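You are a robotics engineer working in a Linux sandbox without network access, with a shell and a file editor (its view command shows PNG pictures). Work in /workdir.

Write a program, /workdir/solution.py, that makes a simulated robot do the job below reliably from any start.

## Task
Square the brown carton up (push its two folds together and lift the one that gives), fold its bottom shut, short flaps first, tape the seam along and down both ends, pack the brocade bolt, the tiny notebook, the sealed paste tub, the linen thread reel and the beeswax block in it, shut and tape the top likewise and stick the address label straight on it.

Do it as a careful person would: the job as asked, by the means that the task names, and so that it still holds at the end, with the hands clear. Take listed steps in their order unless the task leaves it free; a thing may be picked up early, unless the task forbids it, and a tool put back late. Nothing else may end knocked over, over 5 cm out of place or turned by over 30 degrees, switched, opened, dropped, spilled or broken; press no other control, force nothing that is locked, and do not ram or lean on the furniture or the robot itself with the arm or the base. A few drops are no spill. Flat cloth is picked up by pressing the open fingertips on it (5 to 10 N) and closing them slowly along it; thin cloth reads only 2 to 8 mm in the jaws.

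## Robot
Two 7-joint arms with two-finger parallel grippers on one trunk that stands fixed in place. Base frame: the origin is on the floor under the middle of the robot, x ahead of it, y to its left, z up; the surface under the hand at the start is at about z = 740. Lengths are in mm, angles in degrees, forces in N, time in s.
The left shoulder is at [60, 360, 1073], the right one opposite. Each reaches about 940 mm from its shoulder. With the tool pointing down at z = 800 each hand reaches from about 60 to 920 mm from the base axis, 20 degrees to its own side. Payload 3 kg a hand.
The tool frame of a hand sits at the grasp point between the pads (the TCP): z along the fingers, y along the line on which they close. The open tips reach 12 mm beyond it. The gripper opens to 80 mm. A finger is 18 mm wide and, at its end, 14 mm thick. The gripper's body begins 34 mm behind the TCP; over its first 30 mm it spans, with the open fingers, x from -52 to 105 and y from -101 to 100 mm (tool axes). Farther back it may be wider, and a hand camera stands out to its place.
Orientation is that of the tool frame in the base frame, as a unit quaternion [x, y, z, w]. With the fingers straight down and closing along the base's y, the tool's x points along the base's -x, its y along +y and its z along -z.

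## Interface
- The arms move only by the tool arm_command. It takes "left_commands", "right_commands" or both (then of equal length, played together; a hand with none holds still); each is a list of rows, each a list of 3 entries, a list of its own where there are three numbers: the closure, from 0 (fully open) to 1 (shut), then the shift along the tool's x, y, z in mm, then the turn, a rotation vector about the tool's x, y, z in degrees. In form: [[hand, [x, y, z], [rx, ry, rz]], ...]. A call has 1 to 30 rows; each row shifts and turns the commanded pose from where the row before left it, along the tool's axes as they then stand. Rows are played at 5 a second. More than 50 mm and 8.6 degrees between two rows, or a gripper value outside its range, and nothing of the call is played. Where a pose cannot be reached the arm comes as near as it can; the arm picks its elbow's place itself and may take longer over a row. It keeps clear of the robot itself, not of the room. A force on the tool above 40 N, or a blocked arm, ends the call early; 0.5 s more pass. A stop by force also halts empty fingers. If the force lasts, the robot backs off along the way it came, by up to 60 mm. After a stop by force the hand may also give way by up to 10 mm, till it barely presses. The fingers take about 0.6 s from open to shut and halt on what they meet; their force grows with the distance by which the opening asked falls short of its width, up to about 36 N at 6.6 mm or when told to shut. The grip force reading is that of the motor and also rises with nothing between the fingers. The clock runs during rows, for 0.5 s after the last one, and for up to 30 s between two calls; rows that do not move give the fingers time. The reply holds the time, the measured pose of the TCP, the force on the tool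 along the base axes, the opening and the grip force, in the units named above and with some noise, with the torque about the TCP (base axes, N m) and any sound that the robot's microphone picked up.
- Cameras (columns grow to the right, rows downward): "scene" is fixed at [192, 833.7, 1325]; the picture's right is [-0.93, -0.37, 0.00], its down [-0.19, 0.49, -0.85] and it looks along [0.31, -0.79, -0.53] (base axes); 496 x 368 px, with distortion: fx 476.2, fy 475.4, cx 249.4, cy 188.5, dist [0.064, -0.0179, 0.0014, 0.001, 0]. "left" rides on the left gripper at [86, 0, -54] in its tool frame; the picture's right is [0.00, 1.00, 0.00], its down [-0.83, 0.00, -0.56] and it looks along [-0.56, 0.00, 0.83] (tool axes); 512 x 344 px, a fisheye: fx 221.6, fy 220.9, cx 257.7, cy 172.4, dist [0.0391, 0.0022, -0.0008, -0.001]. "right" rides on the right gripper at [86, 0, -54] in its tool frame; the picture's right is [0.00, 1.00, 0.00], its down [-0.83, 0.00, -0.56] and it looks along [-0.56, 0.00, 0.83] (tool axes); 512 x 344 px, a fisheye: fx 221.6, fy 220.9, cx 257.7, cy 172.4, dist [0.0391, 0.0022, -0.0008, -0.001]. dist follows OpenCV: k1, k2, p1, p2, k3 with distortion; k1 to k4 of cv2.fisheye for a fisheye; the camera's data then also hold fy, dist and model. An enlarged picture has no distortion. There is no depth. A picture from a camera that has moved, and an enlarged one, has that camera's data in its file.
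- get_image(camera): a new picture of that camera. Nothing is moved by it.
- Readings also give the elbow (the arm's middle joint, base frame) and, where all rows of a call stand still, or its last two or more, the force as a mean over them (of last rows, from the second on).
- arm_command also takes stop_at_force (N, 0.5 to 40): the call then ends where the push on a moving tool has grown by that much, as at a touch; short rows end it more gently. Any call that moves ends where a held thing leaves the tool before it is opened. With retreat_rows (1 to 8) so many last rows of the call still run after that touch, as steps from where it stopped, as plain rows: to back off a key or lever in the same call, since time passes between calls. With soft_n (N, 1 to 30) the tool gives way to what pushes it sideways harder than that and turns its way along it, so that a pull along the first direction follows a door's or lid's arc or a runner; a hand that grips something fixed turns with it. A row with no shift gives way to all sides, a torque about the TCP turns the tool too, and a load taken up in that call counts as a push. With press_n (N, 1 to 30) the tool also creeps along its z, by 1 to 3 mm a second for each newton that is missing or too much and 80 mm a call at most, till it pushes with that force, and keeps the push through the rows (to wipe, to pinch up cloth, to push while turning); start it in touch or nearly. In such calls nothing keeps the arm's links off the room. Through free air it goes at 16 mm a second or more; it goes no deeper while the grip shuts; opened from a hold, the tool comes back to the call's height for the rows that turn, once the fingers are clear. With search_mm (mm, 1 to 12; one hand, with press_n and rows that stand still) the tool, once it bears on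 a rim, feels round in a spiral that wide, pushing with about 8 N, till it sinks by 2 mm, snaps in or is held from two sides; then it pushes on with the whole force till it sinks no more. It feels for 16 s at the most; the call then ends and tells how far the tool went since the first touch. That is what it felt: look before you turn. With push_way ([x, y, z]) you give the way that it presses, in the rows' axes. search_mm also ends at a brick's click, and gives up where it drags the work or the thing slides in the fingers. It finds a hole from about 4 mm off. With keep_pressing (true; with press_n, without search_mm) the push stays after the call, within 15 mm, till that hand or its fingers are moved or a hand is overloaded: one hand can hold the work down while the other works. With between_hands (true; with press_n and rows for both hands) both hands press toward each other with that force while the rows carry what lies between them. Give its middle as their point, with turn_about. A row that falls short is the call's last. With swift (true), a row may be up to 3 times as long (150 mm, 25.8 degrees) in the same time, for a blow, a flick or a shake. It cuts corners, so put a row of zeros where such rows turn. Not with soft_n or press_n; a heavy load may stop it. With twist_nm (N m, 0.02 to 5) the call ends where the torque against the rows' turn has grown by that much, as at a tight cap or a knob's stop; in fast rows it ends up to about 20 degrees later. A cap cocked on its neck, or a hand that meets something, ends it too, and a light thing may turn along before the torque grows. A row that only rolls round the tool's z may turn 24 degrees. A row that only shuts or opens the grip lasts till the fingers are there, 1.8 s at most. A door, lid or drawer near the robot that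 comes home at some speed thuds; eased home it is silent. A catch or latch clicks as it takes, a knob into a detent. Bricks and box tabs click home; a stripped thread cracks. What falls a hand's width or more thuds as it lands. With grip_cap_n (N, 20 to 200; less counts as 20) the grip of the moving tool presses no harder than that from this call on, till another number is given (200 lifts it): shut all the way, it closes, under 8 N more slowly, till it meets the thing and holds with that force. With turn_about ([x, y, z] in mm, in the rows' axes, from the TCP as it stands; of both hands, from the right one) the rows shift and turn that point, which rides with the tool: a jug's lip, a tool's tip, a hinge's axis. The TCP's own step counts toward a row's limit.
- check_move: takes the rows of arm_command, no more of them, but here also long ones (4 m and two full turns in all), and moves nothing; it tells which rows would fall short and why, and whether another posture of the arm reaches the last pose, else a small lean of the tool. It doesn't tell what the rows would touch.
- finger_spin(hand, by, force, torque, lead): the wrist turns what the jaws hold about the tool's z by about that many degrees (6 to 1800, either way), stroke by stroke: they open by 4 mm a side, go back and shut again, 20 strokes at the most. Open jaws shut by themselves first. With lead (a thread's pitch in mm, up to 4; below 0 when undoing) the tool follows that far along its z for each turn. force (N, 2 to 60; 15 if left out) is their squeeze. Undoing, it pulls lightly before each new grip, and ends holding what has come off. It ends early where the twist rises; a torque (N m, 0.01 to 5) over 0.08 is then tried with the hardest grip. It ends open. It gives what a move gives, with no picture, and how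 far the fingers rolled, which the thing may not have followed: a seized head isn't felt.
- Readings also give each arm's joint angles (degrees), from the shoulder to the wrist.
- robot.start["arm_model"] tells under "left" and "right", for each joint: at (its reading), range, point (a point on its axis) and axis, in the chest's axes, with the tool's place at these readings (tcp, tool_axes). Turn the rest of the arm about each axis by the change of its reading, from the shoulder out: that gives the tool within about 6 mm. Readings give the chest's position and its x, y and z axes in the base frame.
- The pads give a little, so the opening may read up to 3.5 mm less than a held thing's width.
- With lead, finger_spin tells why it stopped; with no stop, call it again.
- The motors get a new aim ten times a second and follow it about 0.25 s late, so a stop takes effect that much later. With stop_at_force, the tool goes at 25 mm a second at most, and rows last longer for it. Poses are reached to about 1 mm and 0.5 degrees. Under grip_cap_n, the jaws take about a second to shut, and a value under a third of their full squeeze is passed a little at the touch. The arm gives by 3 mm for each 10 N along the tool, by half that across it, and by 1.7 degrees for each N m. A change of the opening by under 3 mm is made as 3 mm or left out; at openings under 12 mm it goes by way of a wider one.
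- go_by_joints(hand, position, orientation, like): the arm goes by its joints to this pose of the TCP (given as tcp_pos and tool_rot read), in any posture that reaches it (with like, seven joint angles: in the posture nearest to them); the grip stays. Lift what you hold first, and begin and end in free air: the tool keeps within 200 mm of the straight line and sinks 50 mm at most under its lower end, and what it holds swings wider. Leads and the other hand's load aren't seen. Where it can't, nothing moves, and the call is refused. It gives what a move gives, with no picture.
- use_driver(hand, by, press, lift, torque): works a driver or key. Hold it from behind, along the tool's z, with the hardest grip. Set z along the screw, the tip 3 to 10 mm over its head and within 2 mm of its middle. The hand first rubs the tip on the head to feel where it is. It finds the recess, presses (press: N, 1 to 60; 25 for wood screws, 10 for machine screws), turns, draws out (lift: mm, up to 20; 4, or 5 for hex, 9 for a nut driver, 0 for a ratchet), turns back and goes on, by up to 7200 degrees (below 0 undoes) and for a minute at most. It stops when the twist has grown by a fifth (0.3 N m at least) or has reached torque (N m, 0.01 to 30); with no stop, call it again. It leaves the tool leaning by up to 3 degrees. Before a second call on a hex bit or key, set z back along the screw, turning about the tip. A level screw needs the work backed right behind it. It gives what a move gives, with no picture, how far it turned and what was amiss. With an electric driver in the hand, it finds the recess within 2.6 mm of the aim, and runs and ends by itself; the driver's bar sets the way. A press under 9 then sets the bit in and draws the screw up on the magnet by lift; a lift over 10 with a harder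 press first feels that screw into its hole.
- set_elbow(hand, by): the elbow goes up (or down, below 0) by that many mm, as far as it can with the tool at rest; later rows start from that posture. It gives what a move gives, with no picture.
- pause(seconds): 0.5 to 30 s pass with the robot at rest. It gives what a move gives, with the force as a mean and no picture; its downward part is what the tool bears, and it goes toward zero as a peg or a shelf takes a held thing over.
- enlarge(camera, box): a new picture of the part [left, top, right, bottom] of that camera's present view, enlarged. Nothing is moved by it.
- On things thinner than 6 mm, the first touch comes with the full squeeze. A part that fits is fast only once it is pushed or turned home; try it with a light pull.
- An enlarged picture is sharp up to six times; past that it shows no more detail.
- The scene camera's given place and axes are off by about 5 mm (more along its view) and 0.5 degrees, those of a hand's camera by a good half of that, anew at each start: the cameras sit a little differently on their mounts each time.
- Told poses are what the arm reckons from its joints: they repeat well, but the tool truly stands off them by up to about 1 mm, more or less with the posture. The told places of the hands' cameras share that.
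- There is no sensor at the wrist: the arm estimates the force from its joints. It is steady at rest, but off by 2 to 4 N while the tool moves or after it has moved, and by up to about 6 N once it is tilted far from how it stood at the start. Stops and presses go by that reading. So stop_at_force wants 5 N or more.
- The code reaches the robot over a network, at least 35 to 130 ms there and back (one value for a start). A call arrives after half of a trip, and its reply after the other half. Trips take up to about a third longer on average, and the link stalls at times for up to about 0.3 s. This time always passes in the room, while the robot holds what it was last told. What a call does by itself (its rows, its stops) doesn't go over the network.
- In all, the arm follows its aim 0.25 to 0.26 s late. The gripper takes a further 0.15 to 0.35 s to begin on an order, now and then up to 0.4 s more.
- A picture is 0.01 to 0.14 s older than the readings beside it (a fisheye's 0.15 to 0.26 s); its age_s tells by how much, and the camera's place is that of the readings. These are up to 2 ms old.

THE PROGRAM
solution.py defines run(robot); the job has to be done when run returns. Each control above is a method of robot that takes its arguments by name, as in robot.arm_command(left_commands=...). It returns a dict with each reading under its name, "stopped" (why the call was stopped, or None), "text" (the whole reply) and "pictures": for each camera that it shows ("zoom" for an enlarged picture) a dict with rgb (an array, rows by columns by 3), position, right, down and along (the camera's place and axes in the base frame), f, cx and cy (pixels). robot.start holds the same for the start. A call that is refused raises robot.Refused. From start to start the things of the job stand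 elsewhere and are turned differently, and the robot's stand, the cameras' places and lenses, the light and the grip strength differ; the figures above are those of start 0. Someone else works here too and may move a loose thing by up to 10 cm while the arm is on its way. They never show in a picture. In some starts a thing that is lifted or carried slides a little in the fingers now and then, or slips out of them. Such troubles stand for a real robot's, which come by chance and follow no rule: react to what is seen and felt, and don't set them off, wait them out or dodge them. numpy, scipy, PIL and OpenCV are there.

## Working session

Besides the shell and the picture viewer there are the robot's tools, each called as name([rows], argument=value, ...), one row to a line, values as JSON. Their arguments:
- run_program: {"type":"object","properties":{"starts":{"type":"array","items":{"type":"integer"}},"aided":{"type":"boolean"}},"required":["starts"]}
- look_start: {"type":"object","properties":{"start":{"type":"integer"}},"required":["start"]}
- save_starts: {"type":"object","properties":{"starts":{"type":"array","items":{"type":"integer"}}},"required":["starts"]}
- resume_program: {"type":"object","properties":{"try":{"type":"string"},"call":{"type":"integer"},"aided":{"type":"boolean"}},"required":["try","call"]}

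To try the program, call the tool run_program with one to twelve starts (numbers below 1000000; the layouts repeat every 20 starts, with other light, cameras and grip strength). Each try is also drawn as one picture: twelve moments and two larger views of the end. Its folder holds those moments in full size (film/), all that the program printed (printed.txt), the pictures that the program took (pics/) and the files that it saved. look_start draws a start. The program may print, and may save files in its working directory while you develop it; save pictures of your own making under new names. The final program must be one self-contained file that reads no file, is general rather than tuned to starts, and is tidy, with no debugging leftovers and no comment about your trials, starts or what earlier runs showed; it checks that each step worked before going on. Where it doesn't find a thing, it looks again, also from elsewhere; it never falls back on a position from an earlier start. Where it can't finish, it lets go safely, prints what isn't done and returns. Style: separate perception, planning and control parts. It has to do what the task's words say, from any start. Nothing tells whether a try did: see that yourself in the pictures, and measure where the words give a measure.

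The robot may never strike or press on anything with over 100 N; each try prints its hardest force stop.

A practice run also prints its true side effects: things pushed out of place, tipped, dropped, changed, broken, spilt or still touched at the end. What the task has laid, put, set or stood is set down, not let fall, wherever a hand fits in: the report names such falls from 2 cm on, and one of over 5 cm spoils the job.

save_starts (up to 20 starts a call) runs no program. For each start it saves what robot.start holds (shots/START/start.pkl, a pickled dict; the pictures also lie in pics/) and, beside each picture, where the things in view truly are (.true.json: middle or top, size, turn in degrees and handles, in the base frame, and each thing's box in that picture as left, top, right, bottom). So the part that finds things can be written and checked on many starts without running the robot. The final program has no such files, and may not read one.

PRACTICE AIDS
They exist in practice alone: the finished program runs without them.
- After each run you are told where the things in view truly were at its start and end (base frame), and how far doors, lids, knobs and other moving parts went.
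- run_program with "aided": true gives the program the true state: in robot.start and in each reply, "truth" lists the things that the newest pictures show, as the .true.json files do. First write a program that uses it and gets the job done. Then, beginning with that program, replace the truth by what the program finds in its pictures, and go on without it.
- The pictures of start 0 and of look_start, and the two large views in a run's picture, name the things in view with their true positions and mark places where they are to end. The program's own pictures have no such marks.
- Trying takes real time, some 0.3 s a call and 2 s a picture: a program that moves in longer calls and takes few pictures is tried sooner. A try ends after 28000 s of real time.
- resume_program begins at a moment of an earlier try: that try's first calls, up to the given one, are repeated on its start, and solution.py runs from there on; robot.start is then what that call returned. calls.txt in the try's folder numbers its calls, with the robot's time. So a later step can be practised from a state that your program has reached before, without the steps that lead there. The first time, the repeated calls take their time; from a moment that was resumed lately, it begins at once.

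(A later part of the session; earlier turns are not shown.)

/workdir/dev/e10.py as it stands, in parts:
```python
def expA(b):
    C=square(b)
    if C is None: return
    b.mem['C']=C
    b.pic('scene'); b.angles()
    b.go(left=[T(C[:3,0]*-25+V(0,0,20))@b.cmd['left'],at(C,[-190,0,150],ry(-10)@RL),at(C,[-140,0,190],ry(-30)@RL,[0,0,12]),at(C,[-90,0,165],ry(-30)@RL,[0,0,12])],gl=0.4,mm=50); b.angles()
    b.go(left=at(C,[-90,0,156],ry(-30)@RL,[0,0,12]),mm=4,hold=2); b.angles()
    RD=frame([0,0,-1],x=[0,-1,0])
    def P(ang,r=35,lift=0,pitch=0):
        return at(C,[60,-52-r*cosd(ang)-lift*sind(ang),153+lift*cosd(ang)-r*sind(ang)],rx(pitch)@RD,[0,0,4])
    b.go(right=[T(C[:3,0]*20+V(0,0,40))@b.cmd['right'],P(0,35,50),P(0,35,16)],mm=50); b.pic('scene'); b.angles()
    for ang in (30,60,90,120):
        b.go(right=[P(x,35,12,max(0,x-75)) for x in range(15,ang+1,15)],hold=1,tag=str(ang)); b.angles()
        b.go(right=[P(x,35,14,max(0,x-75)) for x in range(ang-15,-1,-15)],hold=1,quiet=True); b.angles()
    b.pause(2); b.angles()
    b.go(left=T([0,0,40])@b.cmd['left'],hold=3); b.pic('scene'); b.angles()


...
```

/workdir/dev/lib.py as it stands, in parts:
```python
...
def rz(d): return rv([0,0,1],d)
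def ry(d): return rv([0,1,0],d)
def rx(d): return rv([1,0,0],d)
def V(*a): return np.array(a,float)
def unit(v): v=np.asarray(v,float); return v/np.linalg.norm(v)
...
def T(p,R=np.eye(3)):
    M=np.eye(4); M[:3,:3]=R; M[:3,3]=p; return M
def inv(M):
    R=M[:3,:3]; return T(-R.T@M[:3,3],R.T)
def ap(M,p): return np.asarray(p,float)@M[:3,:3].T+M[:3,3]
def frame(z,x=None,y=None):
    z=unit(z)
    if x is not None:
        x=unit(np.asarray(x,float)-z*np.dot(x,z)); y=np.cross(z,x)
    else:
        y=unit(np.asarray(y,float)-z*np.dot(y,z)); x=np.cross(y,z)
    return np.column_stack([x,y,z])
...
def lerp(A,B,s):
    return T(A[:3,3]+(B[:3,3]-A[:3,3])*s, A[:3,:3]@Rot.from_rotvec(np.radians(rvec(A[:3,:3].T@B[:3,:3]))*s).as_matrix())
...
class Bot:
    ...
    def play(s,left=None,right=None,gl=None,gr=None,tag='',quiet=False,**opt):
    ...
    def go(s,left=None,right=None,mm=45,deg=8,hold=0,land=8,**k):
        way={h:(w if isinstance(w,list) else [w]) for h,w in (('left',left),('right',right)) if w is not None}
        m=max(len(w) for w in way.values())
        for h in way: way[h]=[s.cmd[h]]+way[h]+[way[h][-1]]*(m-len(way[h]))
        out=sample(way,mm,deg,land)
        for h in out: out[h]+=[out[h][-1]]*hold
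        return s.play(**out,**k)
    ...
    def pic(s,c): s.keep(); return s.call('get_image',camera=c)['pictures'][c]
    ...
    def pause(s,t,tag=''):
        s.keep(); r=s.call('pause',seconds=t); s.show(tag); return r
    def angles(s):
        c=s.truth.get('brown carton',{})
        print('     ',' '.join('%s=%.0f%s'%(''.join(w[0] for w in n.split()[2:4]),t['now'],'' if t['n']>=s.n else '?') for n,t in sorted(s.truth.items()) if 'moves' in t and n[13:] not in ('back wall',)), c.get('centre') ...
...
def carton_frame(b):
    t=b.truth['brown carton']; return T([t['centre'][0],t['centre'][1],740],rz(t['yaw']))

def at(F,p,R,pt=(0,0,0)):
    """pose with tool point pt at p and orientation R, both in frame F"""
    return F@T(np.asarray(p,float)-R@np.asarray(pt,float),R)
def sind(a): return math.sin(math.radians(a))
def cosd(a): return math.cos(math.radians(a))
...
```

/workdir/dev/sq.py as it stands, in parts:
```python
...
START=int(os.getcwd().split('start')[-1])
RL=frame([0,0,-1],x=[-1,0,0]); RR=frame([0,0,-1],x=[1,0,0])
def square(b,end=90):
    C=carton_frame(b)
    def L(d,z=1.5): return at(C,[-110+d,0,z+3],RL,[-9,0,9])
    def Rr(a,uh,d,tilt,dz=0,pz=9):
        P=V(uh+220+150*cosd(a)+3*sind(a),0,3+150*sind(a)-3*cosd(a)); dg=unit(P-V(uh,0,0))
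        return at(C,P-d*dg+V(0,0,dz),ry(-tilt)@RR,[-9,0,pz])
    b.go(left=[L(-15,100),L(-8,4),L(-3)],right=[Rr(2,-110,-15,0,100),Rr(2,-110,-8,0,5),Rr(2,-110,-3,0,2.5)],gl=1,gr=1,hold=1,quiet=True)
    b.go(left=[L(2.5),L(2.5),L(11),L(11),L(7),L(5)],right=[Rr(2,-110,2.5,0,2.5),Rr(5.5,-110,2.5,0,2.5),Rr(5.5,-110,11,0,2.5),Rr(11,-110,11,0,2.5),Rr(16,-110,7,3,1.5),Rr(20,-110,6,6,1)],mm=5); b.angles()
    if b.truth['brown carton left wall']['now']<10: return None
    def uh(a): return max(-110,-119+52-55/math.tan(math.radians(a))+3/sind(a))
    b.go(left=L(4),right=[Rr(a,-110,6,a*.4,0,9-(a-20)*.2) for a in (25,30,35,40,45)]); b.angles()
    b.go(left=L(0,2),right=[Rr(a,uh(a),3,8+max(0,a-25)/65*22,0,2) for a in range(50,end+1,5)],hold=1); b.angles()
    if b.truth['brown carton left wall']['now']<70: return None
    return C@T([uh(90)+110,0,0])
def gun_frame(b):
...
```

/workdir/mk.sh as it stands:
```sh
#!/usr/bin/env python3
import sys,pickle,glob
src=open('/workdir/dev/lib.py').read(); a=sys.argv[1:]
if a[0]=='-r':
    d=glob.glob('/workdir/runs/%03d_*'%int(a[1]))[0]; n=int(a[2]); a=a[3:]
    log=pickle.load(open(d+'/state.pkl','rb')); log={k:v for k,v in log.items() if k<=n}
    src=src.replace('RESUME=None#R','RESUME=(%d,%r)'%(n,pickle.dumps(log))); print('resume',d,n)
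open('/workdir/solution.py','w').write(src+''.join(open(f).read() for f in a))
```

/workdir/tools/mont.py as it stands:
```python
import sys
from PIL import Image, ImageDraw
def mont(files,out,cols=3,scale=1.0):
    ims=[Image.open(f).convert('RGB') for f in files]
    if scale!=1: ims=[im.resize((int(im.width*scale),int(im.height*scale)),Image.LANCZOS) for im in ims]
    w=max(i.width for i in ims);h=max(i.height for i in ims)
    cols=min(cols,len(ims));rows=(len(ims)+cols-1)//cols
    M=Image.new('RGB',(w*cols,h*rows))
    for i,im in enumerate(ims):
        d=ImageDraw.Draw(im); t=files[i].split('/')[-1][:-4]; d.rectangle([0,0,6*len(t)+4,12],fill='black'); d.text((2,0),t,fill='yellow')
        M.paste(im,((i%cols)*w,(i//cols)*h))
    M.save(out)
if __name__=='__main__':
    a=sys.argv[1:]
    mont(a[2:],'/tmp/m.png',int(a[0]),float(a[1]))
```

View /tmp/m.png

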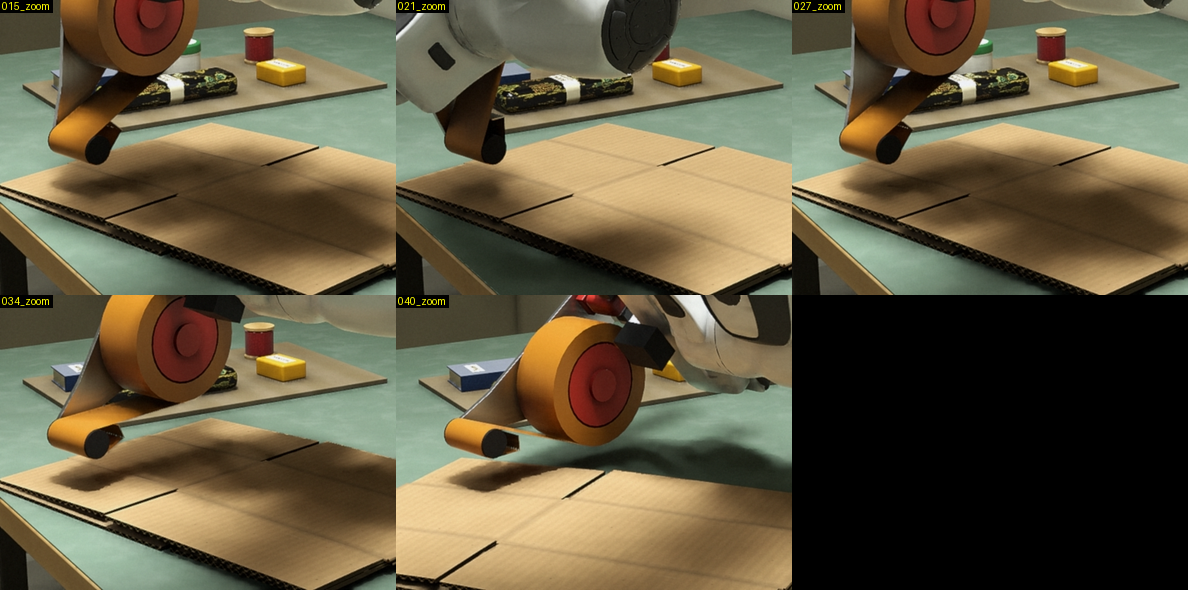

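```bash
cd /workdir
python3 - <<'E'
s=open('/workdir/dev/sq.py').read()
a=s.index("    b.go(left=[L(2.5)"); e=s.index("    return C@T([uh(90)")
s=s[:a]+'''    b.go(left=[L(2.5),L(2.5),L(11),L(11),L(7),L(5),L(4),L(4),L(4)],right=[Rr(2,-110,2.5,0,2.5),Rr(5.5,-110,2.5,0,2.5),Rr(5.5,-110,11,0,2.5),Rr(11,-110,11,0,2.5),Rr(16,-110,7,0,2.5),Rr(20,-110,5,0,2.5)]+[Rr(a,-110,4,0,2.5) for a in (26,32,38)],mm=8); b.angles()
    if b.truth['brown carton left wall']['now']<10: return None
    def uh(a): return max(-110,-119+52-55/math.tan(math.radians(a))+3/sind(a))
    b.go(left=L(0),right=[Rr(a,-110,d,0,2.5) for a,d in ((28,2),(18,0),(12,-8))]+[Rr(2,-110,-6,0,0)]); b.angles()
    a0=b.truth['brown carton left wall']['now']; pz=max(-8,9-(150*sind(a0)-5))
    b.go(right=[Rr(a0,-110,3,0,0,pz)]+[Rr(a,uh(a),3,max(0,a-25)/65*30,0,pz) for a in range(20,end+1,5)],hold=1); b.angles()
    if b.truth['brown carton left wall']['now']<70: return None
'''+s[e:]
open('/workdir/dev/sq.py','w').write(s)
E
./mk.sh dev/sq.py dev/e10.py
```

```text
(no output)
```

run_program(starts=[8], aided=true)

```text
start 8: the program ran to its end; ended at 49 s after 21 calls; force stops 0; side effects: none; picture: runs/014_start8/film.png
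truly, at the start (base frame, mm): brown carton middle [559.0, 103.0, 742.0], turned -85.0 degrees; brocade bolt middle [663.0, 420.0, 758.0], turned -89.0 degrees; brown carton inside top [514.0, 99.0, 818.0], turned -85.0 degrees; tiny notebook middle [707.0, 324.0, 755.0], turned -95.0 degrees; sealed paste tub middle [602.0, 326.0, 765.0], turned -91.0 degrees; linen thread reel middle [496.0, 323.0, 765.0], turned -91.0 degrees; beeswax block middle [523.0, 418.0, 756.0], turned -83.0 degrees; address label middle [614.0, -414.0, 821.0], turned -95.0 degrees; brown carton back bottom flap middle [482.0, -54.0, 751.0], turned to 0.0 degrees (shut 90.0, open 0.0); brown carton right bottom flap middle [489.0, -89.0, 744.0], turned to -0.0 degrees (shut 90.0, open 0.0); brown carton back wall middle [571.0, -47.0, 751.0], turned to 178.0 degrees (shut 90.0, open 0.0); goods board middle [597.0, 376.0, 743.0], turned -91.0 degrees; brown carton front bottom flap middle [470.0, 96.0, 742.0], turned to 0.0 degrees (shut 90.0, open 0.0); brown carton back top flap middle [659.0, -40.0, 751.0], turned to 0.0 degrees (shut 90.0, open 0.0); brown carton left bottom flap middle [471.0, 131.0, 748.0], turned to 0.0 degrees (shut 90.0, open 0.0); brown carton left wall middle [556.0, 138.0, 748.0], turned to 2.0 degrees (shut 90.0, open 0.0)
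truly, at the end (base frame, mm): brown carton middle [555.0, 137.0, 742.0], turned -85.0 degrees; brocade bolt middle [663.0, 420.0, 758.0], turned -89.0 degrees; brown carton inside top [511.0, 133.0, 818.0], turned -85.0 degrees; tiny notebook middle [707.0, 324.0, 755.0], turned -95.0 degrees; sealed paste tub middle [602.0, 326.0, 765.0], turned -91.0 degrees; linen thread reel middle [496.0, 323.0, 765.0], turned -91.0 degrees; beeswax block middle [523.0, 418.0, 756.0], turned -83.0 degrees; address label middle [614.0, -414.0, 821.0], turned -95.0 degrees; brown carton back bottom flap middle [477.0, 3.0, 826.0], turned to 0.0 degrees (shut 90.0, open 0.0); brown carton back wall middle [566.0, 11.0, 826.0], turned to 147.8 degrees (shut 90.0, open 0.0); brown carton right bottom flap middle [485.0, -44.0, 782.0], turned to -0.0 degrees (shut 90.0, open 0.0); brown carton right wall middle [570.0, -37.0, 782.0], turned to 32.2 degrees (shut 90.0, open 0.0); brown carton left wall middle [551.0, 185.0, 785.0], turned to 32.2 degrees (shut 90.0, open 0.0); brown carton left top flap middle [635.0, 192.0, 785.0], turned to 0.0 degrees (shut 90.0, open 0.0); brown carton left bottom flap middle [466.0, 177.0, 785.0], turned to 0.0 degrees (shut 90.0, open 0.0); brown carton back top flap middle [654.0, 19.0, 826.0], turned to 0.0 degrees (shut 90.0, open 0.0)
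truly, parts that move: brown carton back bottom flap turns from 90 (shut) to 0 (open) degrees: 0 at the start, 0 to 0 on the way, 0 at the end; brown carton right bottom flap turns from 90 (shut) to 0 (open) degrees: -0 at the start, -0 to -0 on the way, -0 at the end; brown carton back wall turns from 90 (shut) to 0 (open) degrees: 178 at the start, 89.9 to 178 on the way, 147.8 at the end; brown carton front bottom flap turns from 90 (shut) to 0 (open) degrees: 0 at the start, 0 to 0 on the way, 0 at the end; brown carton back top flap turns from 90 (shut) to 0 (open) degrees: 0 at the start, 0 to 0 on the way, 0 at the end; brown carton left bottom flap turns from 90 (shut) to 0 (open) degrees: 0 at the start, 0 to 0 on the way, 0 at the end; brown carton left wall turns from 90 (shut) to 0 (open) degrees: 2 at the start, 2 to 90.1 on the way, 32.2 at the end; brown carton left top flap turns from 90 (shut) to 0 (open) degrees: 0 at the start, 0 to 0 on the way, 0 at the end
#3  t=9 |L e(-1 5 -1) F(-1 12 0) o0 |R e(1 -4 2) F(1 -12 5) o0
      bb=0 bt=0 fb=0? ft=0 lb=0 lt=0 lw=37 rb=-0 [558.0, 102.0, 742.0] -85.0 0
#4  t=11 |L e(-0 0 0) F(-1 0 2) o0 |R e(0 0 -0) F(0 2 1) o0
      bb=0? bt=0? fb=0 ft=0 lb=0 lt=0 lw=10 rb=-0 [558.0, 102.0, 742.0] -85.0 0
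#5  t=15 |L e(0 2 1) F(-0 8 6) o0 |R e(0 -1 1) F(-0 -6 5) o0
      bb=0 bt=0 fb=0? ft=0? lb=0 lt=0 lw=90 rb=-0 [562.0, 60.0, 742.0] -85.0 0
      bb=0? bt=0 fb=0? ft=0? lb=0 lt=0 lw=90 rb=-0 rt=-0 rw=90 [562.0, 60.0, 742.0] -85.0 0
#7  t=19 |L e(-0 0 -1) F(0 1 0) o48 |R e(0 -0 -1) F(0 -0 1) o0
      bb=0 bt=0 fb=0? ft=0? lb=0? lt=0 lw=32 rb=-0 rt=-0 rw=32 [555.0, 137.0, 742.0] -85.0 0
#8  t=20 |L e(-0 0 -1) F(1 1 2) o48 |R e(0 -0 -1) F(0 -0 1) o0
      bb=0 bt=0 fb=0? ft=0? lb=0? lt=0 lw=32 rb=-0 rt=-0 rw=32 [555.0, 137.0, 742.0] -85.0 0
#9  t=25 |L e(-0 0 -1) F(2 2 1) o48 |R e(-0 0 -1) F(0 -0 -1) o0
      bb=0 bt=0 fb=0? ft=0? lb=0 lt=0 lw=32 rb=-0 rt=-0? rw=32 [555.0, 137.0, 742.0] -85.0 0
#11 30 t=27 |L e(-0 0 -1) F(2 2 1) o48 |R e(0 0 -1) F(-1 2 0) o0
      bb=0 bt=0 fb=0? ft=0? lb=0 lt=0 lw=32 rb=-0 rt=-0? rw=32 [555.0, 137.0, 742.0] -85.0 0
      bb=0 bt=0 fb=0? ft=0? lb=0 lt=0 lw=32 rb=-0 rt=-0? rw=32 [555.0, 137.0, 742.0] -85.0 0
#13 60 t=30 |L e(-0 0 -1) F(2 2 0) o48 |R e(0 0 -0) F(-1 1 1) o0
      bb=0 bt=0 fb=0? ft=0? lb=0 lt=0 lw=32 rb=-0 rt=-0? rw=32 [555.0, 137.0, 742.0] -85.0 0
      bb=0 bt=0 fb=0? ft=0? lb=0 lt=0 lw=32 rb=-0 rt=-0? rw=32 [555.0, 137.0, 742.0] -85.0 0
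#15 90 t=34 |L e(-0 0 -1) F(1 1 1) o48 |R e(-1 0 -1) F(-2 2 1) o0
      bb=0 bt=0 fb=0? ft=0? lb=0 lt=0 lw=32 rb=-0 rt=-0? rw=32 [555.0, 137.0, 742.0] -85.0 0
      bb=0 bt=0 fb=0? ft=0? lb=0 lt=0 lw=32 rb=-0 rt=-0? rw=32 [555.0, 137.0, 742.0] -85.0 0
#17 120 t=41 |L e(-0 0 -0) F(0 1 1) o48 |R e(-0 -0 -0) F(1 2 -2) o0
      bb=0 bt=0 fb=0? ft=0? lb=0 lt=0 lw=32 rb=-0 rt=-0? rw=32 [555.0, 137.0, 742.0] -85.0 0
      bb=0 bt=0 fb=0? ft=0? lb=0 lt=0 lw=32 rb=-0 rt=-0? rw=32 [555.0, 137.0, 742.0] -85.0 0
#19  t=47 |L e(-0 0 -0) F(1 1 1) o48 |R e(-0 -0 -1) F(-1 1 -2) o0
      bb=0 bt=0 fb=0? ft=0? lb=0 lt=0 lw=32 rb=-0 rt=-0? rw=32 [555.0, 137.0, 742.0] -85.0 0
#20  t=49 |L e(-0 0 -1) F(1 0 -1) o48 |R e(-0 -0 -1) F(-1 2 -2) o0
      bb=0 bt=0 fb=0? ft=0? lb=0 lt=0 lw=32 rb=-0 rt=-0? rw=32 [555.0, 137.0, 742.0] -85.0 0
real 87 s, began at 1283
```

```bash
cd /workdir; python3 - <<'E'
s=open('/workdir/dev/sq.py').read()
a=s.index("    b.go(left=L(0),right=[Rr(a,-110,d"); e=s.index("    if b.truth['brown carton left wall']['now']<70")
s=s[:a]+'''    b.go(left=L(0),right=[Rr(a,-110,d,0,2.5) for a,d in ((28,2),(18,0),(12,-8))],quiet=True)
    a0=b.truth['brown carton left wall']['now']
    def Vh(a,d,dz): return at(C,[uh(a)+220+150*cosd(a)+3*sind(a)-d,0,6+150*sind(a)+dz],ry(12)@RD,[0,-40,-5])
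    b.go(right=[Vh(a0,-8,70),Vh(a0,-8,3)],gr=0,quiet=True)
    b.go(right=[Vh(a0,2,3)]+[Vh(a,3,3) for a in range(20,end+1,5)],hold=1); b.angles()
    b.go(right=Vh(end,0,-3),hold=1); b.angles()
'''+s[e:]
s=s.replace("def square","RD=frame([0,0,-1],x=[0,-1,0])\ndef square")
open('/workdir/dev/sq.py','w').write(s)
E
cat > dev/e11.py <<'E'
def main(b):
    b.pic('scene')
    C=square(b)
    if C is None: return
    b.go(left=[T(C[:3,0]*-25+V(0,0,20))@b.cmd['left'],at(C,[-190,0,150],RL)],hold=1); b.pic('scene'); b.angles()
    if b.truth['brown carton left wall']['now']<70: return
    C=carton_frame(b)
    if START==8:
        def P(ang,r=35,lift=0,pitch=0):
            return at(C,[-85,-52-r*cosd(ang)-lift*sind(ang),153+lift*cosd(ang)-r*sind(ang)],rx(pitch)@RD,[0,0,4])
        b.go(left=[at(C,[-170,-80,220],RD),P(0,35,50),P(0,35,16)],quiet=True)
        for ang in (30,60,90,120):
            b.go(left=[P(x,35,10,max(0,x-75)) for x in range(15,ang+1,15)],hold=1,tag=str(ang)); b.angles()
            b.go(left=[P(x,35,14,max(0,x-75)) for x in range(ang-15,-1,-15)],hold=1,quiet=True); b.angles()
        b.pause(3); b.angles()
    else:
        def P(ang,back=0,r=58):
            hd=ang*.66; R=rz(hd)@frame([cosd(30),0,-sind(30)],x=[0,0,1])
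            return at(C,[-110+r*sind(ang)-(3+back)*cosd(ang),-50-r*cosd(ang)-(3+back)*sind(ang),80],R,[0,0,12])
        b.go(left=[at(C,[-190,-80,170],rz(80)@RL),at(C,[-190,-108,170],rz(170)@RL),P(0,50),P(0,10)],hold=1); b.pic('scene')
        for ang in (30,60,90):
            b.go(left=[P(x) for x in range(0,ang+1,15)],hold=1,tag=str(ang)); b.pic('scene'); b.angles()
            b.go(left=[P(x,8) for x in range(ang,-1,-15)],hold=1,quiet=True); b.angles()
        b.go(right=T([0,0,40])@b.cmd['right'],hold=3); b.pic('scene'); b.angles()
E
./mk.sh dev/sq.py dev/e11.py
```

```text
(no output)
```

run_program(starts=[8,28], aided=true)

```text
start 8: the program ran to its end; ended at 51 s after 19 calls; force stops 0; side effects: kit carton right is still touched; kit carton back is still touched; picture: runs/015_start8/film.png
truly, at the start (base frame, mm): brown carton middle [559.0, 103.0, 742.0], turned -85.0 degrees; brocade bolt middle [663.0, 420.0, 758.0], turned -89.0 degrees; brown carton inside top [514.0, 99.0, 818.0], turned -85.0 degrees; tiny notebook middle [707.0, 324.0, 755.0], turned -95.0 degrees; sealed paste tub middle [602.0, 326.0, 765.0], turned -91.0 degrees; linen thread reel middle [496.0, 323.0, 765.0], turned -91.0 degrees; beeswax block middle [523.0, 418.0, 756.0], turned -83.0 degrees; address label middle [614.0, -414.0, 821.0], turned -95.0 degrees; brown carton back bottom flap middle [482.0, -54.0, 751.0], turned to 0.0 degrees (shut 90.0, open 0.0); brown carton right bottom flap middle [489.0, -89.0, 744.0], turned to -0.0 degrees (shut 90.0, open 0.0); brown carton back wall middle [571.0, -47.0, 751.0], turned to 178.0 degrees (shut 90.0, open 0.0); goods board middle [597.0, 376.0, 743.0], turned -91.0 degrees;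 brown carton front bottom flap middle [470.0, 96.0, 742.0], turned to 0.0 degrees (shut 90.0, open 0.0); brown carton back top flap middle [659.0, -40.0, 751.0], turned to 0.0 degrees (shut 90.0, open 0.0); brown carton left bottom flap middle [471.0, 131.0, 748.0], turned to 0.0 degrees (shut 90.0, open 0.0); brown carton left wall middle [556.0, 138.0, 748.0], turned to 2.0 degrees (shut 90.0, open 0.0)
truly, at the end (base frame, mm): brown carton middle [603.0, 66.0, 742.0], turned -103.0 degrees; brocade bolt middle [663.0, 420.0, 758.0], turned -89.0 degrees; brown carton inside top [559.0, 77.0, 819.0], turned -103.0 degrees; tiny notebook middle [707.0, 324.0, 755.0], turned -95.0 degrees; sealed paste tub middle [602.0, 326.0, 765.0], turned -91.0 degrees; linen thread reel middle [496.0, 323.0, 765.0], turned -91.0 degrees; beeswax block middle [523.0, 418.0, 756.0], turned -83.0 degrees; address label middle [614.0, -414.0, 821.0], turned -95.0 degrees; brown carton back bottom flap middle [518.0, 80.0, 879.0], turned to 25.4 degrees (shut 90.0, open 0.0); brown carton back wall middle [601.0, 61.0, 896.0], turned to 92.2 degrees (shut 90.0, open 0.0); brown carton right wall middle [576.0, -45.0, 819.0], turned to 87.8 degrees (shut 90.0, open 0.0); brown carton right bottom flap middle [494.0, -26.0, 818.0], turned to -0.0 degrees (shut 90.0, open 0.0); brown carton back top flap middle [687.0, 41.0, 896.0], turned to -0.0 degrees (shut 90.0, open 0.0); brown carton right top flap middle [659.0, -65.0, 819.0], turned to -0.0 degrees (shut 90.0, open 0.0); brown carton left bottom flap middle [545.0, 192.0, 819.0], turned to -0.0 degrees (shut 90.0, open 0.0); brown carton front bottom flap middle [516.0, 87.0, 742.0], turned to 0.5 degrees (shut 90.0, open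 0.0)
truly, parts that move: brown carton back bottom flap turns from 90 (shut) to 0 (open) degrees: 0 at the start, 0 to 51.8 on the way, 25.4 at the end; brown carton right bottom flap turns from 90 (shut) to 0 (open) degrees: -0 at the start, -0 to -0 on the way, -0 at the end; brown carton back wall turns from 90 (shut) to 0 (open) degrees: 178 at the start, 87.6 to 178 on the way, 92.2 at the end; brown carton front bottom flap turns from 90 (shut) to 0 (open) degrees: 0 at the start, 0 to 0.5 on the way, 0.5 at the end; brown carton back top flap turns from 90 (shut) to 0 (open) degrees: 0 at the start, 0 to 0 on the way, -0 at the end; brown carton left bottom flap turns from 90 (shut) to 0 (open) degrees: 0 at the start, 0 to 0 on the way, -0 at the end; brown carton left wall turns from 90 (shut) to 0 (open) degrees: 2 at the start, 2 to 92.4 on the way, 90.2 at the end; brown carton left top flap turns from 90 (shut) to 0 (open) degrees: 0 at the start, 0 to 0 on the way, -0 at the end
#3  t=9 |L e(-1 5 -1) F(-1 11 0) o0 |R e(1 -4 2) F(2 -10 5) o0
      bb=-0 bt=-0 fb=0 lb=-0 lt=-0 lw=37 rb=-0 [558.0, 103.0, 742.0] -85.0 0
#6  t=19 |L e(0 2 1) F(-1 6 4) o0 |R e(0 -2 0) F(1 -5 1) o80
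      bb=-0 bt=-0 fb=0? ft=0? lb=-0 lt=-0 lw=92 rb=-0 [562.0, 57.0, 742.0] -85.0 0
#7  t=20 |L e(0 2 1) F(-0 5 4) o0 |R e(0 -1 4) F(-2 -4 6) o80
      bb=-0 bt=-0 fb=0? ft=0? lb=-0 lt=-0 lw=92 rb=-0 [562.0, 57.0, 742.0] -85.0 0
#8  t=22 |L e(-0 0 -0) F(0 -1 -0) o0 |R e(0 -0 4) F(-0 -1 5) o80
      bb=-0 bt=-0 fb=0? ft=0? lb=-0 lt=-0? lw=92 rb=-0 rt=-0 rw=92 [562.0, 57.0, 742.0] -85.0 0
#11 30 t=28 |L e(2 -0 7) F(1 1 17) o0 |R e(0 -0 4) F(-0 -1 5) o80
      bb=28 bt=-0 fb=0? ft=0? lb=-0 lt=-0? lw=92 rb=-0 rt=-0 rw=92 [563.0, 57.0, 742.0] -85.0 0
      bb=11 bt=-0 fb=0? ft=0? lb=-0 lt=-0? lw=92 rb=-0 rt=-0 rw=92 [563.0, 57.0, 742.0] -85.0 0
#13 60 t=32 |L e(-1 0 1) F(-3 1 7) o0 |R e(1 -0 4) F(1 -1 6) o80
      bb=46 bt=-0 fb=0? ft=0? lb=-0 lt=-0? lw=90 rb=-0 rt=-0 rw=90 [572.0, 63.0, 742.0] -90.0 0
      bb=21 bt=-0 fb=0? ft=0? lb=-0 lt=-0? lw=90 rb=-0 rt=-0 rw=90 [572.0, 63.0, 742.0] -90.0 0
#15 90 t=36 |L e(-1 1 1) F(-6 2 4) o0 |R e(2 -1 4) F(2 -3 5) o80
      bb=52 bt=-0 fb=0? ft=0? lb=-0 lt=-0? lw=90 rb=-0 rt=-0 rw=90 [583.0, 62.0, 742.0] -95.0 0
      bb=25 bt=-0 fb=0? ft=0? lb=-0 lt=-0? lw=90 rb=-0 rt=-0 rw=90 [582.0, 63.0, 742.0] -95.0 0
#17 120 t=44 |L e(-1 1 1) F(-3 1 -0) o0 |R e(2 -1 4) F(3 -1 7) o80
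      bb=44 bt=-0 fb=0 ft=0? lb=-0 lt=-0? lw=90? rb=-0 rt=-0 rw=88 [603.0, 66.0, 742.0] -103.0 0
      bb=25 bt=-0 fb=0 ft=0? lb=-0 lt=-0? lw=90? rb=-0 rt=-0 rw=88 [603.0, 66.0, 742.0] -103.0 0
#19  t=51 |L e(0 -0 0) F(-0 -1 0) o0 |R e(1 -0 4) F(1 0 7) o80
      bb=25 bt=-0 fb=0 ft=0? lb=-0 lt=-0? lw=90? rb=-0 rt=-0 rw=88 [603.0, 66.0, 742.0] -103.0 0
real 118 s, began at 1589

start 28: the program ran to its end; ended at 50 s after 23 calls; force stops 0; side effects: none; picture: runs/015_start28/film.png
truly, at the start (base frame, mm): brown carton middle [559.0, 103.0, 742.0], turned -85.0 degrees; brocade bolt middle [663.0, 420.0, 758.0], turned -89.0 degrees; brown carton inside top [514.0, 99.0, 818.0], turned -85.0 degrees; tiny notebook middle [707.0, 324.0, 755.0], turned -95.0 degrees; sealed paste tub middle [602.0, 326.0, 765.0], turned -91.0 degrees; linen thread reel middle [496.0, 323.0, 765.0], turned -91.0 degrees; beeswax block middle [523.0, 418.0, 756.0], turned -83.0 degrees; address label middle [614.0, -414.0, 821.0], turned -95.0 degrees; brown carton right top flap middle [658.0, -75.0, 744.0], turned to -0.0 degrees (shut 90.0, open 0.0); red tape gun middle [637.0, -262.0, 775.0], turned -5.0 degrees; brown carton back top flap middle [659.0, -40.0, 751.0], turned to 0.0 degrees (shut 90.0, open 0.0); brown carton right wall middle [573.0, -82.0, 744.0], turned to 2.0 degrees (shut 90.0, open 0.0); brown carton back wall middle [571.0, -47.0, 751.0], turned to 178.0 degrees (shut 90.0, open 0.0); brown carton right bottom flap middle [489.0, -89.0, 744.0], turned to -0.0 degrees (shut 90.0, open 0.0); brown carton back bottom flap middle [482.0, -54.0, 751.0], turned to 0.0 degrees (shut 90.0, open 0.0); goods board middle [597.0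, 376.0, 743.0], turned -91.0 degrees
truly, at the end (base frame, mm): brown carton middle [559.0, 83.0, 743.0], turned -85.0 degrees; brocade bolt middle [663.0, 420.0, 758.0], turned -89.0 degrees; brown carton inside top [516.0, 79.0, 821.0], turned -85.0 degrees; tiny notebook middle [707.0, 324.0, 755.0], turned -95.0 degrees; sealed paste tub middle [602.0, 326.0, 765.0], turned -91.0 degrees; linen thread reel middle [496.0, 323.0, 765.0], turned -91.0 degrees; beeswax block middle [523.0, 418.0, 756.0], turned -83.0 degrees; address label middle [614.0, -414.0, 821.0], turned -95.0 degrees; brown carton left bottom flap middle [476.0, 155.0, 818.0], turned to 34.7 degrees (shut 90.0, open 0.0); brown carton back wall middle [564.0, 61.0, 895.0], turned to 98.7 degrees (shut 90.0, open 0.0); brown carton left wall middle [552.0, 184.0, 820.0], turned to 81.3 degrees (shut 90.0, open 0.0); brown carton right wall middle [572.0, -39.0, 819.0], turned to 81.3 degrees (shut 90.0, open 0.0); brown carton back bottom flap middle [476.0, 53.0, 897.0], turned to 0.0 degrees (shut 90.0, open 0.0); brown carton back top flap middle [653.0, 69.0, 894.0], turned to 0.0 degrees (shut 90.0, open 0.0); brown carton right bottom flap middle [487.0, -47.0, 821.0], turned to -0.0 degrees (shut 90.0, open 0.0); brown carton right top flap middle [657.0, -31.0, 817.0], turned to -0.0 degrees (shut 90.0, open 0.0)
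truly, parts that move: brown carton right top flap turns from 90 (shut) to 0 (open) degrees: -0 at the start, -0 to -0 on the way, -0 at the end; brown carton back top flap turns from 90 (shut) to 0 (open) degrees: 0 at the start, 0 to 0 on the way, 0 at the end; brown carton right wall turns from 90 (shut) to 0 (open) degrees: 2 at the start, 2 to 92 on the way, 81.3 at the end; brown carton back wall turns from 90 (shut) to 0 (open) degrees: 178 at the start, 88 to 178 on the way, 98.7 at the end; brown carton right bottom flap turns from 90 (shut) to 0 (open) degrees: -0 at the start, -0 to -0 on the way, -0 at the end; brown carton back bottom flap turns from 90 (shut) to 0 (open) degrees: 0 at the start, 0 to 0 on the way, 0 at the end; brown carton left wall turns from 90 (shut) to 0 (open) degrees: 2 at the start, 2 to 92 on the way, 81.3 at the end; brown carton left bottom flap turns from 90 (shut) to 0 (open) degrees: 0 at the start, 0 to 71.2 on the way, 34.7 at the end
#3  t=9 |L e(0 5 -0) F(-1 12 1) o0 |R e(1 -4 1) F(1 -11 6) o0
      bb=0? bt=0 lb=0 lt=0 lw=36 rb=-0 rt=-0 rw=36 [559.0, 102.0, 742.0] -85.0 0
#6  t=19 |L e(1 2 2) F(-0 6 3) o0 |R e(1 -2 0) F(1 -6 0) o80
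      bb=0 bt=0 lb=0 lt=0 lw=92 rb=-0? rt=-0 rw=92 [562.0, 57.0, 742.0] -85.0 0
#7  t=20 |L e(1 1 2) F(1 5 3) o0 |R e(1 -1 4) F(-1 -5 7) o80
      bb=0 bt=0 lb=0 lt=0 lw=91 rb=-0? rt=-0 rw=91 [562.0, 57.0, 742.0] -85.0 0
#8  t=22 |L e(-0 -1 0) F(0 -0 0) o0 |R e(1 0 3) F(-0 -2 6) o80
      bb=0 bt=0 lb=0 lt=0? lw=92 rb=-0 rt=-0 rw=92 [562.0, 57.0, 742.0] -85.0 0
#10  t=29 |L e(1 -0 0) F(1 1 -0) o0 |R e(1 1 3) F(-1 -2 7) o80
#11  t=31 |L e(0 -0 1) F(1 1 -1) o0 |R e(1 0 3) F(-0 -3 6) o80
#13 30 t=33 |L e(-0 2 1) F(-0 8 1) o0 |R e(2 -1 3) F(2 -6 7) o80
      bb=0 bt=0 lb=34 lt=0? lw=91 rb=-0 rt=-0 rw=91 [563.0, 57.0, 742.0] -84.0 0
      bb=0 bt=0 lb=14 lt=0? lw=92 rb=-0 rt=-0 rw=92 [562.0, 57.0, 742.0] -84.0 0
#16 60 t=38 |L e(-1 3 1) F(-3 7 1) o0 |R e(2 -1 4) F(2 -6 7) o80
      bb=0 bt=0 fb=0 lb=65 lt=0? lw=91 rb=-0? rt=-0 rw=91 [562.0, 56.0, 742.0] -84.0 0
      bb=0 bt=0 fb=0? lb=31 lt=0? lw=92 rb=-0 rt=-0 rw=92 [562.0, 56.0, 742.0] -84.0 0
#19 90 t=44 |L e(-22 8 1) F(-3 6 -0) o0 |R e(2 -1 4) F(2 -4 6) o80
      bb=0 bt=0 fb=0 lb=71 lt=0? lw=91 rb=-0? rt=-0 rw=91 [563.0, 57.0, 742.0] -84.0 0
      bb=0 bt=0 fb=0? lb=35 lt=0? lw=92 rb=-0 rt=-0 rw=92 [563.0, 58.0, 742.0] -85.0 0
#22  t=50 |L e(-0 18 2) F(2 0 0) o0 |R e(-0 -0 -0) F(2 -1 0) o80
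      bb=0 bt=0 fb=0? lb=35 lt=0? lw=81 rb=-0 rt=-0 rw=81 [559.0, 83.0, 743.0] -85.0 1
real 115 s, began at 1588
```

```bash
cd /workdir
ls runs/004_start8/pics/*zoom.png; python3 tools/mont.py 3 0.7 runs/004_start8/pics/*zoom.png; grep -n "" runs/015_start28/calls.txt | sed -n 19,20p
```

```text
runs/004_start8/pics/003_zoom.png
runs/004_start8/pics/005_zoom.png
runs/004_start8/pics/007_zoom.png
runs/004_start8/pics/011_zoom.png
runs/004_start8/pics/013_zoom.png
runs/004_start8/pics/016_zoom.png
19:19 44.2 s arm_command
20:20 44.3 s get_image
```

View /tmp/m.png

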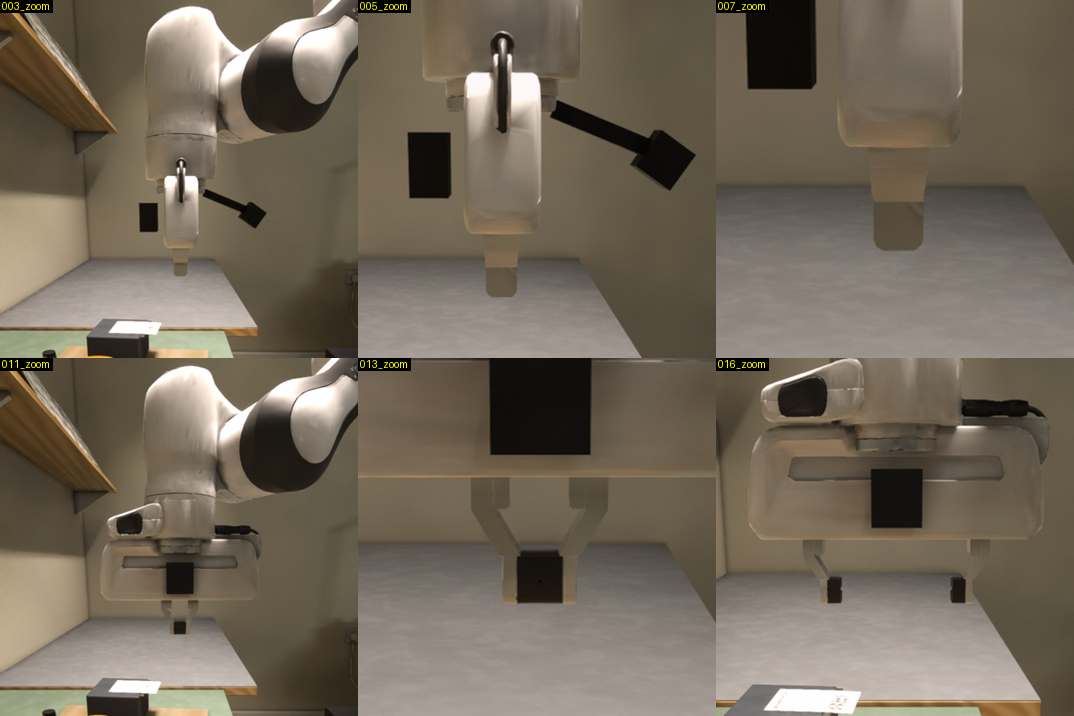

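```bash
cd /workdir; cat > dev/sq.py <<'E'
import os
START=int(os.getcwd().split('start')[-1])
RL=frame([0,0,-1],x=[-1,0,0]); RR=frame([0,0,-1],x=[1,0,0]); RD=frame([0,0,-1],x=[0,-1,0])
def wall(b): return max((t for n,t in b.truth.items() if n in('brown carton left wall','brown carton right wall')),key=lambda t:t['n'])['now']
def square(b,over=170,mid=90):
    C=carton_frame(b)
    def L(d,z=1.5): return at(C,[-110+d,0,z+3],RL,[-9,0,9])
    def Rr(a,d,dz=2.5):
        P=V(110+150*cosd(a)+3*sind(a),0,3+150*sind(a)-3*cosd(a)); dg=unit(P-V(-110,0,0))
        return at(C,P-d*dg+V(0,0,dz),RR,[-9,0,9])
    b.go(left=[L(-15,100),L(-8,4),L(-3)],right=[Rr(2,-15,100),Rr(2,-8,5),Rr(2,-3)],gl=1,gr=1,hold=1,quiet=True)
    b.go(left=[L(d) for d in (2.5,2.5,11,11,7,5,4,4,4)],right=[Rr(a,d) for a,d in ((2,2.5),(5.5,2.5),(5.5,11),(11,11),(16,7),(20,5),(26,4),(32,4),(38,4))],mm=8,quiet=True)
    if wall(b)<10: print('not open'); return None
    b.go(left=L(0),right=[Rr(a,d) for a,d in ((28,2),(18,0),(12,-8))],quiet=True)
    a0=wall(b)
    def gap(a): return max(0,43-55/math.tan(math.radians(a))+3/sind(a))
    def cen(a): return mid*min(1,max(0,(1-cosd(a))/.75))
    def Vh(a,d,dz): return at(C,[cen(a)+110+150*cosd(a)+3*sind(a)-d,0,6+150*sind(a)+dz],ry(12)@RD,[0,-40,-5])
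    b.go(right=[Vh(a0,-8,70),Vh(a0,-8,3)],gr=0,quiet=True)
    A=list(range(20,91,5))
    b.go(left=[L(0)]+[L(cen(a)-gap(a),2) for a in A]+[L(mid-gap(90)-2,2)],right=[Vh(a0,2,3)]+[Vh(a,2,3) for a in A]+[Vh(90,0,-3)],hold=1); b.angles()
    if wall(b)<70: return None
    tip=ap(inv(C)@Vh(90,0,-3),[0,40,12])
    def O(a,dz=0): return at(C,tip+V(150*cosd(a),0,150*sind(a)-150+dz),ry(12-min(a-90,30)*.4)@RD,[0,40,12])
    b.go(left=[T(C[:3,0]*-25+V(0,0,20))@b.cmd['left'],at(C,[-270,0,250],RL)],quiet=True)
    b.go(right=[O(a) for a in range(95,over+1,5)],hold=1); b.angles()
    b.go(right=[O(a) for a in range(over-5,94,-5)]+[O(95,30)],hold=2); b.pic('scene'); b.angles()
    return C@T([mid,0,0])
def gun_frame(b):
    t=b.truth['red tape gun']; return T([t['centre'][0],t['centre'][1],775],rz(t['yaw']))
def roll(b,F0,h0,F1,h1,sign,lift):
    """F: table frames under the box centre (x along length); h centre heights; sign +1: top goes toward +y"""
    def K(s,dz=0):
        F=lerp(F0,F1,s); return F@T([0,0,h0+(h1-h0)*s+dz],rx(-sign*(90*s-45)))
    def hand(k,side,d,up=0):
        R=ry(45*side)@(RR if side>0 else RL)
        return T([0,0,up])@at(k,[side*(113-d),0,42],R,[-7.5,0,10.5])
    def both(ks): return dict(left=[hand(k,-1,d,up) for k,d,up in ks],right=[hand(k,1,d,up) for k,d,up in ks])
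    b.go(**both([(K(0),-25,110),(K(0),-12,0)]),gl=1,gr=1,hold=1)
    b.go(**both([(K(0),4.5,0)]),mm=8,hold=1)
    b.go(**both([(K(0,lift),4.5,0),(K(1,lift),4.5,0)]),hold=1,mm=30,deg=7); b.pic('scene'); b.angles()
    b.go(**both([(K(1,0),4.5,0)]),mm=20,hold=1)
    b.go(**both([(K(1),-12,0),(K(1),-30,20),(K(1),-60,150)]),quiet=True); b.pic('scene'); b.angles()
def short_flaps(b,S,rim):
    def hand(side,x,h): return at(S,[side*x,-15,rim+h],RD,[0,0,12])
    def both(w): return dict(left=[hand(-1,*p) for p in w],right=[hand(1,*p) for p in w])
    b.go(**both([(190,110),(175,52)]),gl=0,gr=0,hold=1)
    b.go(**both([(165,52),(135,48),(119,35),(119,0)]),mm=15,hold=1); b.pic('scene'); b.angles()
    b.go(**both([(119,-42)]),mm=15,hold=1); b.angles()
    b.play(**both([(119,-42)]*3),gl=.45,gr=.45); b.angles()
    b.play(**both([(119,-42)]*3),gl=0,gr=0,quiet=True)
    b.go(**both([(119,110)]),mm=25,hold=1); b.pic('scene'); b.angles()
E
cat > dev/e12.py <<'E'
def main(b):
    b.pic('scene')
    F=square(b,over=170 if START<20 else 175)
    if F is None: return
    F=carton_frame(b)
    S=T([F[0,3]-20,F[1,3]+20,740],rz(-45 if START<20 else -90)); b.mem['S']=S
    roll(b,F,78,S,125.5,1,80)
    short_flaps(b,S,176)
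E
./mk.sh dev/sq.py dev/e12.py
```

```text
(no output)
```

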